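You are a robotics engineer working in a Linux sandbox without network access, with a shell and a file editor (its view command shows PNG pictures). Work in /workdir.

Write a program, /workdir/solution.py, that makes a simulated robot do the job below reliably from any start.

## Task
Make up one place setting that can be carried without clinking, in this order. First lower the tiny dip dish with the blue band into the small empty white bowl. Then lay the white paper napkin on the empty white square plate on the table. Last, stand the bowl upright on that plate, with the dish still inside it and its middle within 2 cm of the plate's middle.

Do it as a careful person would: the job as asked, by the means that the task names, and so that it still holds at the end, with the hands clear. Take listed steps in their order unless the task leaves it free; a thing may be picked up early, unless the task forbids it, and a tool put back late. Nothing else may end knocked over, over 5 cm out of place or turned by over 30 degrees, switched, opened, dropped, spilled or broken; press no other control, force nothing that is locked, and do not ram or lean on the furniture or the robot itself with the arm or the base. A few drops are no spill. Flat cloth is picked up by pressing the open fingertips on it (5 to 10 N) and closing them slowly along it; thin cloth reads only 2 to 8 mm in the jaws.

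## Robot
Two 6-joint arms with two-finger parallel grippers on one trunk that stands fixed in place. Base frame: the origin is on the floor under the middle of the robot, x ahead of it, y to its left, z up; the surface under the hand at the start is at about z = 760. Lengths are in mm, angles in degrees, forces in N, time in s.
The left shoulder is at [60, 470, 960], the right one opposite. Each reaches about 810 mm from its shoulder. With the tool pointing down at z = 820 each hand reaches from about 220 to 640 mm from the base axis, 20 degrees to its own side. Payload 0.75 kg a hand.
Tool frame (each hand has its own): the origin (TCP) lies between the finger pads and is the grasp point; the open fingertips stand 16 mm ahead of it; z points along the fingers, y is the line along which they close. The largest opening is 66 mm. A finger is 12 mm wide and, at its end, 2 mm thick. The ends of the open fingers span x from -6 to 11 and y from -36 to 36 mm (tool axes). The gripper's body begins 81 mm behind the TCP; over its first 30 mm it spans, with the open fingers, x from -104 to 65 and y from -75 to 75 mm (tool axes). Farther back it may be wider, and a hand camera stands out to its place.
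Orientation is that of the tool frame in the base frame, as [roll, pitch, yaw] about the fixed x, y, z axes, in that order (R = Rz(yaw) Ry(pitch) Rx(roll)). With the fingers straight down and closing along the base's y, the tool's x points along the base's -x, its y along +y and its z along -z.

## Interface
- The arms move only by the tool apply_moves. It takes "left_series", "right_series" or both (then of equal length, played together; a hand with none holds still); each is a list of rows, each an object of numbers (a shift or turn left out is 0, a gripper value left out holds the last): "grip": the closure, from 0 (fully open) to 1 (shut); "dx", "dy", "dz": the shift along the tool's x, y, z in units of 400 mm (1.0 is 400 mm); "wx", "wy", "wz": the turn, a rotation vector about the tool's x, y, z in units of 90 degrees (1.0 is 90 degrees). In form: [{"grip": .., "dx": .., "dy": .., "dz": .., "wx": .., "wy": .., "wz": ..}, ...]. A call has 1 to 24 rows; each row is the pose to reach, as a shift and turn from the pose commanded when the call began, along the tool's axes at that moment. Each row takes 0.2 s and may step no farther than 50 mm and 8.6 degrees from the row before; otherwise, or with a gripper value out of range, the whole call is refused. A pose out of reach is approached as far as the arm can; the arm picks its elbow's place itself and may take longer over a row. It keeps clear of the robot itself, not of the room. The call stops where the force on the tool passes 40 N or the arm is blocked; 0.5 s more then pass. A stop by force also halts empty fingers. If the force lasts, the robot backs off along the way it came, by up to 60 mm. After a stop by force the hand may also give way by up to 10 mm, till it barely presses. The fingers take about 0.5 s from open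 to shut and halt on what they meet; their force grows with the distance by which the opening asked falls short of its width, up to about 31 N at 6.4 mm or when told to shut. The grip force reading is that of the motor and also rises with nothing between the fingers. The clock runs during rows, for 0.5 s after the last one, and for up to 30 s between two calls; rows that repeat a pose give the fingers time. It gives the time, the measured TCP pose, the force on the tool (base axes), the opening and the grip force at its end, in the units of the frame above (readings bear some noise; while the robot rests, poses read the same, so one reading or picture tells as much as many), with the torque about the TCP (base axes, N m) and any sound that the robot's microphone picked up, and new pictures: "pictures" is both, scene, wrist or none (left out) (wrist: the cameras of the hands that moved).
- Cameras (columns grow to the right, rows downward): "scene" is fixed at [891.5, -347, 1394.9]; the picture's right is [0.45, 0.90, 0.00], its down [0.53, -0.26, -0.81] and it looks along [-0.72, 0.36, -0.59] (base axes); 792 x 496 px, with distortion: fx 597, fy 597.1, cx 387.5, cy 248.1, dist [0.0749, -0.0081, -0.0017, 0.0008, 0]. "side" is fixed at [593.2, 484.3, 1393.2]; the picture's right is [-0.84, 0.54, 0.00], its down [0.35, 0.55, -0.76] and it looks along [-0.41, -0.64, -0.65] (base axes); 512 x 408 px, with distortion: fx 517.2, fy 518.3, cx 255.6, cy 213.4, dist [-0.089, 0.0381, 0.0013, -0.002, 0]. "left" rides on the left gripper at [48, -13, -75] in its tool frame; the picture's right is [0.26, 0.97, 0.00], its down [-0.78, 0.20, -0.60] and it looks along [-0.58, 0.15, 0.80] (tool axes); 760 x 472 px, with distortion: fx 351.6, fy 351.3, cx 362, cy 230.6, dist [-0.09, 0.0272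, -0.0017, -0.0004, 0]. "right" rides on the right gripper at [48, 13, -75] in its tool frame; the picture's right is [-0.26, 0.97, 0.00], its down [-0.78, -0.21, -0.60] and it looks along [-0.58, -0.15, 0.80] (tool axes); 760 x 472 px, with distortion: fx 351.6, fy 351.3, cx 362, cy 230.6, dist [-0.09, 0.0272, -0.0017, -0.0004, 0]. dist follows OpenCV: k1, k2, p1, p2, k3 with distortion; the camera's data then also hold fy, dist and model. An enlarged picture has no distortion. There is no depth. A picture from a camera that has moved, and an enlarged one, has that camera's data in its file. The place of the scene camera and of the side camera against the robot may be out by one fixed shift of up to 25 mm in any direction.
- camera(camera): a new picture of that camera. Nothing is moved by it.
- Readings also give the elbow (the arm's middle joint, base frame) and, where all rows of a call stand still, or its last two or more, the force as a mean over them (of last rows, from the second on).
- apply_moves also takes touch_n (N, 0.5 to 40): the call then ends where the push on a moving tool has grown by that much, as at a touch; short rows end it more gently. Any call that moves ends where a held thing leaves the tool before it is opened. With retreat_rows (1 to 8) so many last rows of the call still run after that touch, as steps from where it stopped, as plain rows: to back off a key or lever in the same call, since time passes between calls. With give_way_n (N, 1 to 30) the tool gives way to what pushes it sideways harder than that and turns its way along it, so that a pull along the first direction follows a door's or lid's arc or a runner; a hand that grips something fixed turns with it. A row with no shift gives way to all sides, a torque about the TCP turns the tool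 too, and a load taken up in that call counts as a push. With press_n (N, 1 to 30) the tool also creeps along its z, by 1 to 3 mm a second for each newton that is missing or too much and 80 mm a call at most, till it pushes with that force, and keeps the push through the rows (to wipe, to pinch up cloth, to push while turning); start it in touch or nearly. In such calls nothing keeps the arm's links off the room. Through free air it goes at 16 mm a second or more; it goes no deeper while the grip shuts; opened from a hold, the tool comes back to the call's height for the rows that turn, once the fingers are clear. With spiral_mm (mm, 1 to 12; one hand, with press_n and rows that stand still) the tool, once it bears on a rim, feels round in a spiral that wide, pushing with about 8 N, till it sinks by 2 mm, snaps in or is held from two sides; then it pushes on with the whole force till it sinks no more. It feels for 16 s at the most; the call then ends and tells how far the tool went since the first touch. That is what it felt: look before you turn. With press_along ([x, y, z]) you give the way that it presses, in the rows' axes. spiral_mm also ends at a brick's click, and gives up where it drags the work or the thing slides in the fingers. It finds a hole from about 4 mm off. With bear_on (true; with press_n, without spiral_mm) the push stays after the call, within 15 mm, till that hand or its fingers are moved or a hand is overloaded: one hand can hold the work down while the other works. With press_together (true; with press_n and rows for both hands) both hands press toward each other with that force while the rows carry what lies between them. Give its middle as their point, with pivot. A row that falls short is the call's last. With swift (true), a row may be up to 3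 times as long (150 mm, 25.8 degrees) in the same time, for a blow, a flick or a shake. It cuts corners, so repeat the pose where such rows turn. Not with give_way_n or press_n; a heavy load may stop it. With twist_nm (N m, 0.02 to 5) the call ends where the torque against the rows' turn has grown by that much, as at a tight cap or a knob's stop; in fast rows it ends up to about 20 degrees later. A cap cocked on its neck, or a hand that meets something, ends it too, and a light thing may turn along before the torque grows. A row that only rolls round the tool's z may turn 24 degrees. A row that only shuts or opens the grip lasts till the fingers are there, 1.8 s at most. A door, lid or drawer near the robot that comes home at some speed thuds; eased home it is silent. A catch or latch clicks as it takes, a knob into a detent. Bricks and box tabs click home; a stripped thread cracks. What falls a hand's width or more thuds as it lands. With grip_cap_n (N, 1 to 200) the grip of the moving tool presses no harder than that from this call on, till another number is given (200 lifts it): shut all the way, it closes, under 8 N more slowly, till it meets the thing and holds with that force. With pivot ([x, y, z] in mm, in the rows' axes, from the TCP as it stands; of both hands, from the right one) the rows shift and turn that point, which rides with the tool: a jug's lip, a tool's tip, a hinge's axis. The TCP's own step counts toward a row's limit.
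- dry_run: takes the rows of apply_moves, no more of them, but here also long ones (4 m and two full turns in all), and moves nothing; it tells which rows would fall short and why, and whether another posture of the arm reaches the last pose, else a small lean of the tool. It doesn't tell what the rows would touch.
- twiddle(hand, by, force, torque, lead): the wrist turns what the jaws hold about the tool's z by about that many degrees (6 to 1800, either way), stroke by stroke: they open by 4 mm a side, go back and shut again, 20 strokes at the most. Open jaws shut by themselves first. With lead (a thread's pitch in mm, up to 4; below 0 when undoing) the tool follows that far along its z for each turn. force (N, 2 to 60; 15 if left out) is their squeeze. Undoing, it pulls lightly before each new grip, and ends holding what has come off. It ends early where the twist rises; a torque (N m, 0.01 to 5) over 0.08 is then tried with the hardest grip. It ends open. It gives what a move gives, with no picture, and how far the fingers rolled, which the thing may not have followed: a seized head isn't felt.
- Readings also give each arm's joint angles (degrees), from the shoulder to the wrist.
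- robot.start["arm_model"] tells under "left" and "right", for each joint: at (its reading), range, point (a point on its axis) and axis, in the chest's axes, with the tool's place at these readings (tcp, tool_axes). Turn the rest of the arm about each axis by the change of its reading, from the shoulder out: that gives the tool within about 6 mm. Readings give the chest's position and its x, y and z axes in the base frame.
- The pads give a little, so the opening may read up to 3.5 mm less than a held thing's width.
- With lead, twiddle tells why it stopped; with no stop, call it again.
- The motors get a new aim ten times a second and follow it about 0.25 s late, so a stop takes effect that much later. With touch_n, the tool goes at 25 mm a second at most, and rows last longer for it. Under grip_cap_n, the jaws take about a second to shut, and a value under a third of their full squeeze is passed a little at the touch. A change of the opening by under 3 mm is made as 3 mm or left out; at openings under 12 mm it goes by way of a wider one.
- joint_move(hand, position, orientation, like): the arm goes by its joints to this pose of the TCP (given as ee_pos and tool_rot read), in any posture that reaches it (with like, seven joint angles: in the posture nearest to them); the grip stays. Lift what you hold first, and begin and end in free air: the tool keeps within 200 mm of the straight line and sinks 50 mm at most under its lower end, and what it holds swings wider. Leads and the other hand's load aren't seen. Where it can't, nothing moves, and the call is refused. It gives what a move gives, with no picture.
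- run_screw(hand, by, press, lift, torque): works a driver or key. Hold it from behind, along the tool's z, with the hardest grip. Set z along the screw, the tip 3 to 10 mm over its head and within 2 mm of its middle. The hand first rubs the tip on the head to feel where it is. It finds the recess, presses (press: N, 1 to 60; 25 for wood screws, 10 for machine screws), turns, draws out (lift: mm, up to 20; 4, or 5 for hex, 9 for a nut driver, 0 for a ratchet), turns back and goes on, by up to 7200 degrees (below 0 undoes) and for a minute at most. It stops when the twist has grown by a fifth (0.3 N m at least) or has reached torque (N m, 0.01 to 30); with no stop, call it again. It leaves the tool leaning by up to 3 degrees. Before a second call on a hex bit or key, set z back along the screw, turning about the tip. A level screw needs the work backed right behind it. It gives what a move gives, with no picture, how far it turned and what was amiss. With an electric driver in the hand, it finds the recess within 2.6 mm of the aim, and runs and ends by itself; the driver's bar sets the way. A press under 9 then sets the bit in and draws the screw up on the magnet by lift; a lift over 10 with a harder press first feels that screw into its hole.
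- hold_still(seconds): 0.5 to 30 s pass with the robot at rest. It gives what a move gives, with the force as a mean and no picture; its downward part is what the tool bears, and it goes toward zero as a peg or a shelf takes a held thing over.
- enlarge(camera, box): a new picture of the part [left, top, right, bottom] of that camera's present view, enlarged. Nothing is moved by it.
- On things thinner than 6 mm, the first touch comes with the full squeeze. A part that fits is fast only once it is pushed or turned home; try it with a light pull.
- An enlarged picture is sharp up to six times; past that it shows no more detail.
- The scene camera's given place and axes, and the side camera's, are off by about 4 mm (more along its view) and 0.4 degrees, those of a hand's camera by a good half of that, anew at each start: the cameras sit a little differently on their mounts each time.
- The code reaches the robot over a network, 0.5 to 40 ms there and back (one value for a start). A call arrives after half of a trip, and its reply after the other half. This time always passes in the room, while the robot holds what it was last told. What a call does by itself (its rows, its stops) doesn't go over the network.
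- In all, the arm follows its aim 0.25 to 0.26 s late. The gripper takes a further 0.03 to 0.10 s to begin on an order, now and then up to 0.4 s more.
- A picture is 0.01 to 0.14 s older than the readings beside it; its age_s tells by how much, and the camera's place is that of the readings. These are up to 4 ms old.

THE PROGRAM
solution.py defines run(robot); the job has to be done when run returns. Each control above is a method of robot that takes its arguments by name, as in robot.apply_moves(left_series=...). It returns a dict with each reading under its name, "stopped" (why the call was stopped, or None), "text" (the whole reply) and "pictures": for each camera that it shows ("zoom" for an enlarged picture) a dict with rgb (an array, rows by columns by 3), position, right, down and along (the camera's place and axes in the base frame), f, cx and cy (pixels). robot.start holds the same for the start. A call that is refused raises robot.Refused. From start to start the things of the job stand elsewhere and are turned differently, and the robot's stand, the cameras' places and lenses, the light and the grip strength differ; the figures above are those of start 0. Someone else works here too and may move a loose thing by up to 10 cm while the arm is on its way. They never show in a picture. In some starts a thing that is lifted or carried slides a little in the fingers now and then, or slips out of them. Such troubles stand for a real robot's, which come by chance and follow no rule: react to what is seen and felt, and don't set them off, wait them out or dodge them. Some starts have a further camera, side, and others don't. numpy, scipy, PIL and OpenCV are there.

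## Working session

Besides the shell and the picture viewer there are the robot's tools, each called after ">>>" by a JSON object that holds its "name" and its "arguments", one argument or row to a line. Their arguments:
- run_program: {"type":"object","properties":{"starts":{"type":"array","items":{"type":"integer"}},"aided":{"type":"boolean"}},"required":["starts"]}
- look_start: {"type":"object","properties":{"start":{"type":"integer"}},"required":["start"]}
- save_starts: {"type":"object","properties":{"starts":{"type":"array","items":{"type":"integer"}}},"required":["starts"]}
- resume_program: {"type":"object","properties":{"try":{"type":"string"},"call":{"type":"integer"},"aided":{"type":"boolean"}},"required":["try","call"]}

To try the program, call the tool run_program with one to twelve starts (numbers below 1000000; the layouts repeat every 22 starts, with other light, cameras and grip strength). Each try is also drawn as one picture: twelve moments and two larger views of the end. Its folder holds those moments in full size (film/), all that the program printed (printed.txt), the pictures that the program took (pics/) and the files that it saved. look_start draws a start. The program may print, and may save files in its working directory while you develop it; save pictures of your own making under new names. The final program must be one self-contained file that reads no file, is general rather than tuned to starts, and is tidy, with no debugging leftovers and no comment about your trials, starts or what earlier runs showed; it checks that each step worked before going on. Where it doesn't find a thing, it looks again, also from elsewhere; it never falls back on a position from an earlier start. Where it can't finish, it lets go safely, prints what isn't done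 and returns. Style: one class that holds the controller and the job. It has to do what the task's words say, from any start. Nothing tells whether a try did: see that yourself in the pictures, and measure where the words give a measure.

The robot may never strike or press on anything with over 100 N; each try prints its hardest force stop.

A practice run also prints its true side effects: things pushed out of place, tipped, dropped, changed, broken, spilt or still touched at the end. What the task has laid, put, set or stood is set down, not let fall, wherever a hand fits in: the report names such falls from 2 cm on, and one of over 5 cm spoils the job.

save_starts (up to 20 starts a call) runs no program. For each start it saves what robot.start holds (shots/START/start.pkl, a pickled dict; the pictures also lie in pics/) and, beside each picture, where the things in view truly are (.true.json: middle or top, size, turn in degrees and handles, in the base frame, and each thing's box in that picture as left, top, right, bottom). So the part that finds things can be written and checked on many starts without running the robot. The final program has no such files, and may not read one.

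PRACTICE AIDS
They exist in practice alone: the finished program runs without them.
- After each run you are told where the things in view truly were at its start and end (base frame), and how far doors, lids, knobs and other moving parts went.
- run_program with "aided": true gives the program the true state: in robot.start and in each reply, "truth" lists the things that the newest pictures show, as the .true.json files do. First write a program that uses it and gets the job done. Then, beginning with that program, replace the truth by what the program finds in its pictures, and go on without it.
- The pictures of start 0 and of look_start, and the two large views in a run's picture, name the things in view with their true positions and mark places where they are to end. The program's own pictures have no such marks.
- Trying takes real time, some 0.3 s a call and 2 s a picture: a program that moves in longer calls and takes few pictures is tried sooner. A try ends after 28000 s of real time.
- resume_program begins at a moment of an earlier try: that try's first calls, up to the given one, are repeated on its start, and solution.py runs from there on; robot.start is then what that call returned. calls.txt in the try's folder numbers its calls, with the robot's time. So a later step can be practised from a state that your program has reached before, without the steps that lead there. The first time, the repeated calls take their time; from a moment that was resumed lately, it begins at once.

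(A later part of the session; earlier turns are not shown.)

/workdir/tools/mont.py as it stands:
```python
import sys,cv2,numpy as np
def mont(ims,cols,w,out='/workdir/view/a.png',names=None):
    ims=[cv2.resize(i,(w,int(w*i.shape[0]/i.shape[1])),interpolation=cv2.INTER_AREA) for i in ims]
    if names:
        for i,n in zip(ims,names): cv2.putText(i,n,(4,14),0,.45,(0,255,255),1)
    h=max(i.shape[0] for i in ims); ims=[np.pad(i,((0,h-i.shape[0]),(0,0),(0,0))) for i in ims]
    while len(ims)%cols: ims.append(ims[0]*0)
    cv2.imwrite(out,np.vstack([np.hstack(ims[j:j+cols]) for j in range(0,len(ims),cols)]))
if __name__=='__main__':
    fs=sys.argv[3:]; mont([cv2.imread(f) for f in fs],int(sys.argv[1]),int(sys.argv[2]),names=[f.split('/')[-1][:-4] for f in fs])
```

>>> {"name": "run_program", "arguments": {
  "starts": [6,7,9,10,11,12,13,15],
  "aided": true
}}

```text
start 6: the program ran to its end; ended at 436 s after 294 calls; force stops 0; side effects: none; picture: runs/025_start6/film.png
truly, at the start (base frame, mm): dip dish middle [568.0, -110.0, 775.0], turned -129.0 degrees; small bowl middle [422.0, 139.0, 788.0], turned -149.0 degrees; paper napkin middle [390.0, -340.0, 761.0], its own corners [[329.0, -305.0, 760.0], [349.0, -397.0, 760.0], [445.0, -379.0, 760.0], [427.0, -286.0, 761.0]], 100% lying open; plate at the table edge middle [340.0, -160.0, 770.0], turned -71.0 degrees; wrapper roller handle middle [259.0, 270.0, 817.0], turned to -0.0 degrees (shut 0.0, open 30.0); dough disc middle [412.0, 328.0, 765.0]; wrapper roller middle [241.0, 394.0, 780.0], turned to 0.0 degrees (shut 0.0, open 360.0); dough disc middle [347.0, 405.0, 765.0]; dumpling middle [705.0, -334.0, 774.0]; flour bowl middle [727.0, 133.0, 790.0], turned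 -90.0 degrees
truly, at the end (base frame, mm): dip dish middle [330.0, -164.0, 803.0], turned -118.0 degrees; small bowl middle [321.0, -167.0, 804.0], turned 180.0 degrees; paper napkin middle [329.0, -149.0, 771.0], its own corners [[272.0, -116.0, 780.0], [284.0, -196.0, 782.0], [380.0, -192.0, 769.0], [366.0, -99.0, 771.0]], 96% lying open; plate at the table edge middle [339.0, -160.0, 770.0], turned -71.0 degrees; chopsticks middle [460.0, -660.0, 764.0], turned -2.0 degrees; teaspoon middle [500.0, -580.0, 767.0], turned -10.0 degrees; wrapper roller handle middle [259.0, 270.0, 817.0], turned to -0.0 degrees (shut 0.0, open 30.0); wrapper roller middle [241.0, 394.0, 780.0], turned to 0.0 degrees (shut 0.0, open 360.0)
truly, parts that move: wrapper roller handle turns from 0 (shut) to 30 (open) degrees: -0 at the start, -0 to -0 on the way, -0 at the end; wrapper roller turns from 0 (shut) to 360 (open) degrees: 0 at the start, 0 to 0 on the way, 0 at the end; wrapper roller swivel turns from 0 (shut) to 360 (open) degrees: 0 at the start, 0 to 0 on the way, 0 at the end
Setback: the bowl is not where it was thought to be
Setback: the bowl is not where it was thought to be
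Setback: the bowl is not where it was thought to be
Setback: the bowl is not where it was thought to be
Setback: the bowl is not where it was thought to be
Setback: the bowl is not where it was thought to be
Setback: the bowl is not where it was thought to be
Setback: the bowl is not where it was thought to be
Setback: the bowl is not where it was thought to be
Setback: the bowl is not where it was thought to be
Setback: the bowl is not where it was thought to be
Setback: the bowl is not where it was thought to be
Not done: the bowl does not stand in the middle of the plate

start 7: the program ran to its end; ended at 202 s after 128 calls; force stops 0; side effects: none; picture: runs/025_start7/film.png
truly, at the start (base frame, mm): dip dish middle [512.0, -120.0, 775.0], turned 138.0 degrees; small bowl middle [390.0, 131.0, 788.0], turned -135.0 degrees; paper napkin middle [390.0, -340.0, 761.0], its own corners [[329.0, -305.0, 760.0], [349.0, -397.0, 760.0], [445.0, -379.0, 760.0], [427.0, -286.0, 761.0]], 100% lying open; plate at the table edge middle [308.0, -102.0, 770.0], turned 65.0 degrees; wrapper roller handle middle [259.0, 270.0, 817.0], turned to -0.0 degrees (shut 0.0, open 30.0); dough disc middle [412.0, 328.0, 765.0]; wrapper roller middle [241.0, 394.0, 780.0], turned to 0.0 degrees (shut 0.0, open 360.0)
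truly, at the end (base frame, mm): dip dish middle [311.0, -108.0, 796.0], turned 118.0 degrees; small bowl middle [309.0, -108.0, 797.0], turned 172.0 degrees; paper napkin middle [315.0, -105.0, 771.0], its own corners [[257.0, -114.0, 768.0], [324.0, -153.0, 793.0], [381.0, -97.0, 774.0], [300.0, -50.0, 771.0]], 86% lying open; plate at the table edge middle [305.0, -109.0, 770.0], turned 65.0 degrees; chopsticks middle [460.0, -660.0, 764.0], turned -2.0 degrees; teaspoon middle [500.0, -580.0, 767.0], turned -10.0 degrees; wrapper roller handle middle [259.0, 270.0, 817.0], turned to -0.0 degrees (shut 0.0, open 30.0); wrapper roller middle [241.0, 394.0, 780.0], turned to 0.0 degrees (shut 0.0, open 360.0)
truly, parts that move: wrapper roller handle turns from 0 (shut) to 30 (open) degrees: -0 at the start, -0 to -0 on the way, -0 at the end; wrapper roller turns from 0 (shut) to 360 (open) degrees: 0 at the start, 0 to 0 on the way, 0 at the end; wrapper roller swivel turns from 0 (shut) to 360 (open) degrees: 0 at the start, 0 to 0 on the way, 0 at the end

start 9: the program ran to its end; ended at 245 s after 149 calls; force stops 0; side effects: none; picture: runs/025_start9/film.png
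truly, at the start (base frame, mm): dip dish middle [555.0, -80.0, 775.0], turned -135.0 degrees; small bowl middle [377.0, 71.0, 788.0], turned 7.0 degrees; paper napkin middle [440.0, -340.0, 761.0], its own corners [[379.0, -305.0, 760.0], [399.0, -397.0, 760.0], [495.0, -379.0, 760.0], [477.0, -286.0, 761.0]], 100% lying open; plate at the table edge middle [357.0, -158.0, 770.0], turned -160.0 degrees; wrapper roller handle middle [309.0, 270.0, 817.0], turned to -0.0 degrees (shut 0.0, open 30.0); teaspoon middle [550.0, -580.0, 767.0], turned -10.0 degrees; dumpling middle [755.0, -334.0, 774.0]; dough disc middle [462.0, 328.0, 765.0]; wrapper roller middle [291.0, 394.0, 780.0], turned to 0.0 degrees (shut 0.0, open 360.0)
truly, at the end (base frame, mm): dip dish middle [342.0, -161.0, 795.0], turned 139.0 degrees; small bowl middle [342.0, -162.0, 797.0], turned -90.0 degrees; paper napkin middle [349.0, -158.0, 771.0], its own corners [[284.0, -140.0, 770.0], [324.0, -204.0, 791.0], [409.0, -186.0, 771.0], [369.0, -101.0, 773.0]], 92% lying open; plate at the table edge middle [344.0, -163.0, 770.0], turned -161.0 degrees; chopsticks middle [510.0, -660.0, 764.0], turned -2.0 degrees; wrapper roller handle middle [309.0, 270.0, 817.0], turned to -0.0 degrees (shut 0.0, open 30.0); teaspoon middle [550.0, -580.0, 767.0], turned -10.0 degrees; wrapper roller middle [291.0, 394.0, 780.0], turned to 0.0 degrees (shut 0.0, open 360.0)
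truly, parts that move: wrapper roller handle turns from 0 (shut) to 30 (open) degrees: -0 at the start, -0 to -0 on the way, -0 at the end; wrapper roller turns from 0 (shut) to 360 (open) degrees: 0 at the start, 0 to 0 on the way, 0 at the end; wrapper roller swivel turns from 0 (shut) to 360 (open) degrees: 0 at the start, 0 to 0 on the way, 0 at the end
Setback: stopped in row 7 (right hand): the held thing left the tool; the commanded pose is now the measured one

start 10: the program ran to its end; ended at 152 s after 95 calls; force stops 0; side effects: none; picture: runs/025_start10/film.png
truly, at the start (base frame, mm): dip dish middle [563.0, 117.0, 775.0], turned -162.0 degrees; small bowl middle [311.0, 124.0, 788.0], turned 140.0 degrees; paper napkin middle [440.0, -290.0, 761.0], its own corners [[379.0, -255.0, 760.0], [399.0, -347.0, 760.0], [495.0, -329.0, 760.0], [477.0, -236.0, 761.0]], 100% lying open; plate at the table edge middle [378.0, -87.0, 770.0], turned 2.0 degrees; wrapper roller handle middle [308.0, 320.0, 817.0], turned to -0.0 degrees (shut 0.0, open 30.0); dough disc middle [462.0, 378.0, 765.0]; wrapper roller middle [291.0, 444.0, 780.0], turned to 0.0 degrees (shut 0.0, open 360.0); dough disc middle [397.0, 455.0, 765.0]
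truly, at the end (base frame, mm): dip dish middle [376.0, -102.0, 795.0], turned 146.0 degrees; small bowl middle [376.0, -102.0, 797.0], turned 69.0 degrees; paper napkin middle [385.0, -95.0, 772.0], its own corners [[351.0, -142.0, 786.0], [409.0, -133.0, 793.0], [440.0, -59.0, 776.0], [346.0, -51.0, 771.0]], 83% lying open; plate at the table edge middle [379.0, -100.0, 770.0], turned 2.0 degrees; chopsticks middle [510.0, -610.0, 764.0], turned -2.0 degrees; wrapper roller handle middle [308.0, 320.0, 817.0], turned to -0.0 degrees (shut 0.0, open 30.0); teaspoon middle [550.0, -530.0, 767.0], turned -10.0 degrees; wrapper roller middle [291.0, 444.0, 780.0], turned to 0.0 degrees (shut 0.0, open 360.0)
truly, parts that move: wrapper roller handle turns from 0 (shut) to 30 (open) degrees: -0 at the start, -0 to -0 on the way, -0 at the end; wrapper roller turns from 0 (shut) to 360 (open) degrees: 0 at the start, 0 to 0 on the way, 0 at the end; wrapper roller swivel turns from 0 (shut) to 360 (open) degrees: 0 at the start, 0 to 0 on the way, 0 at the end

start 11: the program ran to its end; ended at 157 s after 101 calls; force stops 0; side effects: none; picture: runs/025_start11/film.png
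truly, at the start (base frame, mm): dip dish middle [613.0, -107.0, 775.0], turned 163.0 degrees; small bowl middle [339.0, 9.0, 788.0], turned 93.0 degrees; paper napkin middle [440.0, -390.0, 761.0], its own corners [[379.0, -355.0, 760.0], [399.0, -447.0, 760.0], [495.0, -429.0, 760.0], [477.0, -336.0, 761.0]], 100% lying open; plate at the table edge middle [407.0, -203.0, 770.0], turned 88.0 degrees; wrapper roller handle middle [309.0, 220.0, 817.0], turned to -0.0 degrees (shut 0.0, open 30.0); wrapper roller middle [291.0, 344.0, 780.0], turned to 0.0 degrees (shut 0.0, open 360.0); dough disc middle [462.0, 278.0, 765.0]; dough disc middle [397.0, 355.0, 765.0]
truly, at the end (base frame, mm): dip dish middle [400.0, -204.0, 795.0], turned 122.0 degrees; small bowl middle [400.0, -204.0, 797.0], turned 71.0 degrees; paper napkin middle [404.0, -215.0, 772.0], its own corners [[369.0, -167.0, 786.0], [359.0, -246.0, 784.0], [429.0, -274.0, 781.0], [451.0, -184.0, 771.0]], 83% lying open; plate at the table edge middle [399.0, -203.0, 770.0], turned 88.0 degrees; wrapper roller handle middle [309.0, 220.0, 817.0], turned to -0.0 degrees (shut 0.0, open 30.0); chopsticks middle [510.0, -710.0, 764.0], turned -2.0 degrees; wrapper roller middle [291.0, 344.0, 780.0], turned to 0.0 degrees (shut 0.0, open 360.0); teaspoon middle [550.0, -630.0, 767.0], turned -10.0 degrees; wrapper roller swivel middle [276.0, 479.0, 781.0], turned to 0.0 degrees (shut 0.0, open 360.0)
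truly, parts that move: wrapper roller handle turns from 0 (shut) to 30 (open) degrees: -0 at the start, -0 to -0 on the way, -0 at the end; wrapper roller turns from 0 (shut) to 360 (open) degrees: 0 at the start, 0 to 0 on the way, 0 at the end; wrapper roller swivel turns from 0 (shut) to 360 (open) degrees: 0 at the start, 0 to 0 on the way, 0 at the end

start 12: the program ran to its end; ended at 205 s after 116 calls; force stops 0; side effects: none; picture: runs/025_start12/film.png
truly, at the start (base frame, mm): dip dish middle [614.0, 108.0, 775.0], turned 48.0 degrees; small bowl middle [373.0, 120.0, 788.0], turned -84.0 degrees; paper napkin middle [440.0, -240.0, 761.0], its own corners [[379.0, -205.0, 760.0], [399.0, -297.0, 760.0], [495.0, -279.0, 760.0], [477.0, -186.0, 761.0]], 100% lying open; plate at the table edge middle [420.0, -50.0, 770.0], turned -90.0 degrees; wrapper roller handle middle [308.0, 370.0, 817.0], turned to -0.0 degrees (shut 0.0, open 30.0); dough disc middle [462.0, 428.0, 765.0]; wrapper roller middle [291.0, 494.0, 780.0], turned to 0.0 degrees (shut 0.0, open 360.0); dough disc middle [397.0, 505.0, 765.0]
truly, at the end (base frame, mm): dip dish middle [429.0, -59.0, 795.0], turned -64.0 degrees; small bowl middle [429.0, -59.0, 797.0], turned 142.0 degrees; paper napkin middle [435.0, -88.0, 772.0], its own corners [[408.0, -79.0, 775.0], [465.0, -83.0, 787.0], [490.0, -59.0, 772.0], [396.0, -60.0, 768.0]], 48% lying open; plate at the table edge middle [420.0, -50.0, 770.0], turned -90.0 degrees; chopsticks middle [510.0, -560.0, 764.0], turned -2.0 degrees; teaspoon middle [550.0, -480.0, 767.0], turned -10.0 degrees; wrapper roller handle middle [308.0, 370.0, 817.0], turned to -0.0 degrees (shut 0.0, open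 30.0)
truly, parts that move: wrapper roller handle turns from 0 (shut) to 30 (open) degrees: -0 at the start, -0 to -0 on the way, -0 at the end; wrapper roller turns from 0 (shut) to 360 (open) degrees: 0 at the start, 0 to 0 on the way, 0 at the end; wrapper roller swivel turns from 0 (shut) to 360 (open) degrees: 0 at the start, 0 to 0 on the way, 0 at the end

start 13: the program ran to its end; ended at 158 s after 94 calls; force stops 0; side effects: none; picture: runs/025_start13/film.png
truly, at the start (base frame, mm): dip dish middle [579.0, -174.0, 775.0], turned -103.0 degrees; small bowl middle [449.0, 17.0, 788.0], turned -103.0 degrees; paper napkin middle [390.0, -440.0, 761.0], its own corners [[329.0, -405.0, 760.0], [349.0, -497.0, 760.0], [445.0, -479.0, 760.0], [427.0, -386.0, 761.0]], 100% lying open; plate at the table edge middle [391.0, -186.0, 770.0], turned -163.0 degrees; wrapper roller handle middle [258.0, 170.0, 817.0], turned to -0.0 degrees (shut 0.0, open 30.0); dough disc middle [412.0, 228.0, 765.0]; wrapper roller middle [241.0, 294.0, 780.0], turned to 0.0 degrees (shut 0.0, open 360.0); dough disc middle [347.0, 305.0, 765.0]
truly, at the end (base frame, mm): dip dish middle [384.0, -194.0, 795.0], turned -117.0 degrees; small bowl middle [384.0, -194.0, 797.0], turned -143.0 degrees; paper napkin middle [390.0, -181.0, 772.0], its own corners [[333.0, -175.0, 796.0], [359.0, -231.0, 787.0], [449.0, -210.0, 772.0], [415.0, -122.0, 777.0]], 91% lying open; plate at the table edge middle [382.0, -189.0, 770.0], turned -163.0 degrees; wrapper roller handle middle [258.0, 170.0, 817.0], turned to -0.0 degrees (shut 0.0, open 30.0); wrapper roller middle [241.0, 294.0, 780.0], turned to 0.0 degrees (shut 0.0, open 360.0); wrapper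 roller swivel middle [226.0, 429.0, 781.0], turned to 0.0 degrees (shut 0.0, open 360.0); teaspoon middle [500.0, -680.0, 767.0], turned -10.0 degrees; chopsticks middle [460.0, -760.0, 764.0], turned -2.0 degrees; dough disc middle [347.0, 305.0, 765.0]
truly, parts that move: wrapper roller handle turns from 0 (shut) to 30 (open) degrees: -0 at the start, -0 to -0 on the way, -0 at the end; wrapper roller turns from 0 (shut) to 360 (open) degrees: 0 at the start, 0 to 0 on the way, 0 at the end; wrapper roller swivel turns from 0 (shut) to 360 (open) degrees: 0 at the start, 0 to 0 on the way, 0 at the end

start 15: the program ran to its end; ended at 151 s after 96 calls; force stops 0; side effects: none; picture: runs/025_start15/film.png
truly, at the start (base frame, mm): dip dish middle [533.0, 49.0, 775.0], turned 21.0 degrees; small bowl middle [321.0, 127.0, 788.0], turned 95.0 degrees; paper napkin middle [390.0, -340.0, 761.0], its own corners [[329.0, -305.0, 760.0], [349.0, -397.0, 760.0], [445.0, -379.0, 760.0], [427.0, -286.0, 761.0]], 100% lying open; plate at the table edge middle [396.0, -161.0, 770.0], turned -163.0 degrees; wrapper roller handle middle [258.0, 270.0, 817.0], turned to -0.0 degrees (shut 0.0, open 30.0); wrapper roller middle [241.0, 394.0, 780.0], turned to 0.0 degrees (shut 0.0, open 360.0); dough disc middle [412.0, 328.0, 765.0]; dough disc middle [347.0, 405.0, 765.0]
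truly, at the end (base frame, mm): dip dish middle [396.0, -162.0, 795.0], turned 2.0 degrees; small bowl middle [396.0, -162.0, 797.0], turned 28.0 degrees; paper napkin middle [399.0, -148.0, 772.0], its own corners [[350.0, -137.0, 798.0], [371.0, -199.0, 789.0], [460.0, -175.0, 772.0], [415.0, -92.0, 773.0]], 89% lying open; plate at the table edge middle [395.0, -161.0, 770.0], turned -163.0 degrees; chopsticks middle [460.0, -660.0, 764.0], turned -2.0 degrees; wrapper roller handle middle [258.0, 270.0, 817.0], turned to -0.0 degrees (shut 0.0, open 30.0); teaspoon middle [500.0, -580.0, 767.0], turned -10.0 degrees; wrapper roller middle [241.0, 394.0, 780.0], turned to 0.0 degrees (shut 0.0, open 360.0); dough disc middle [347.0, 405.0, 765.0]
truly, parts that move: wrapper roller handle turns from 0 (shut) to 30 (open) degrees: -0 at the start, -0 to -0 on the way, -0 at the end; wrapper roller turns from 0 (shut) to 360 (open) degrees: 0 at the start, 0 to 0 on the way, 0 at the end; wrapper roller swivel turns from 0 (shut) to 360 (open) degrees: 0 at the start, 0 to 0 on the way, 0 at the end
```

```bash
cd /workdir && tools/sm 'runs/025*' | sed 's/!!the bowl is not where it was thought to be (.bowl.,) r:survey@[0-9]* //g'; python3 tools/mont.py 4 390 runs/025_start{6,7,9,10,11,12,13,15}/end.jpg
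```

```text
025_start10 r:survey@0 l:take d@12 d13 d11 d12 d12 d13 tilt0/1 r:take n@43 td-2 td1 paper(10.3,14.2,0.67) tilt2/1 r:take b@70 d12 d14 d8 td-3 tilt1/0 END [T, T, T] 145.2 real 317  dish [376 -102 795] tilt 0 bowl [376 -102 797] tilt 0 plate [379 -100 770] tilt 0 [385 -95 772] top 793.0 open 0.83
025_start11 r:survey@0 r:take d@12 d12 d13 d9 d8 d8 tilt1/2 r:take n@47 td-4 td-2 paper(11.8,-9.2,0.79) tilt3/2 r:take b@76 d14 d16 d14 td1 tilt1/0 END [T, T, T] 149.8 real 321  dish [400 -204 795] tilt 0 bowl [400 -204 797] tilt 0 plate [399 -203 770] tilt 0 [404 -215 772] top 786.0 open 0.83
025_start12 r:survey@0 l:take d@12 d14 d11 d12 d12 d12 tilt18/19 l:level_dish@35 tilt18/19 l:level_dish@40 tilt18/19 l:level_dish@45 tilt18/19 l:level_dish@50 tilt18/19 l:level_dish@55 r:take n@62 td-4 td-3 paper(5.,-25.5,0.36) tilt17/19 l:take b@90 d14 d20 d23 td7 tilt2/1 END [T, T, T] 198.2 real 411  dish [429 -59 795] tilt 1 bowl [429 -59 797] tilt 1 plate [420 -50 770] tilt 0 [435 -88 772] top 789.0 open 0.48
025_start13 r:survey@0 r:take d@12 d13 d11 d11 d11 d12 tilt2/2 r:take n@42 td-3 td-5 paper(12.4,10.3,0.80) tilt2/2 r:take b@69 d12 d15 d15 td1 tilt1/0 END [T, T, T] 150.7 real 327  dish [384 -194 795] tilt 0 bowl [384 -194 797] tilt 0 plate [382 -189 770] tilt 0 [390 -181 772] top 796.0 open 0.91
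025_start15 r:survey@0 l:take d@12 d13 d8 d8 d4 d5 tilt1/0 r:take n@43 td-5 td-12 paper(11.2,17.6,0.65) tilt0/0 r:take b@70 d10 d13 d14 td1 tilt0/0 END [T, T, T] 144.1 real 315  dish [396 -162 795] tilt 0 bowl [396 -162 797] tilt 0 plate [395 -161 770] tilt 0 [399 -148 772] top 798.0 open 0.89
025_start6 r:survey@0 l:take b@8 d14 d11 l:set_aside@16 td-2 r:take d@29 d13 d12 d12 d12 d4 tilt3/1 r:take n@59 td3 td-6 paper(15.5,25.6,0.97) tilt1/1 r:take b@87 d13 d11 d16 td-1 tilt27/28 r:level_dish@108 tilt26/28 r:level_dish@115 !!the bowl is not where it was thought to be ('bowl',) l:survey@207 !!the bowl is not where it was thought to be ('bowl',) l:survey@214 !!the bowl is not where it was thought to be ('bowl',) l:survey@224 !!the bowl is not where it was thought to be ('bowl',) l:survey@264 !!the bowl is not where it was thought to be ('bowl',) l:survey@278 !!the bowl is not where it was thought to be ('bowl',) END [T, T, F] 428.4 real 729  dish [330 -164 803] tilt 4 bowl [321 -167 804] tilt 25 plate [339 -160 770] tilt 0 [329 -149 771] top 782.0 open 0.96
025_start7 r:survey@0 l:take b@8 d13 d15 l:set_aside@16 td2 r:take d@30 d15 d12 d15 d16 d16 tilt10/10 l:level_dish@53 tilt10/10 l:level_dish@58 tilt10/10 l:level_dish@63 tilt9/10 r:take n@75 td2 td3 paper(13.5,11.1,0.73) tilt10/10 r:take b@102 d15 d14 d14 td0 tilt8/8 END [T, T, T] 194.9 real 396  dish [311 -108 796] tilt 8 bowl [309 -108 797] tilt 0 plate [305 -109 770] tilt 0 [315 -105 771] top 793.0 open 0.86
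025_start9 r:survey@0 r:take d@12 d13 d15 !!row 7 (right hand): the held thing left the to l:take d@32 d13 d12 d11 d11 d11 tilt14/15 l:level_dish@54 tilt14/15 l:level_dish@59 tilt13/15 l:level_dish@64 tilt13/15 l:level_dish@69 tilt14/15 l:level_dish@74 r:take n@81 td-5 td2 paper(8.1,4.1,0.83) tilt13/15 r:take b@108 d11 d12 d13 td4 tilt15/14 r:level_dish@131 tilt12/11 r:level_dish@138 tilt3/3 END [T, T, T] 238.0 real 413  dish [342 -161 795] tilt 3 bowl [342 -162 797] tilt 0 plate [344 -163 770] tilt 0 [349 -158 771] top 791.0 open 0.92
```

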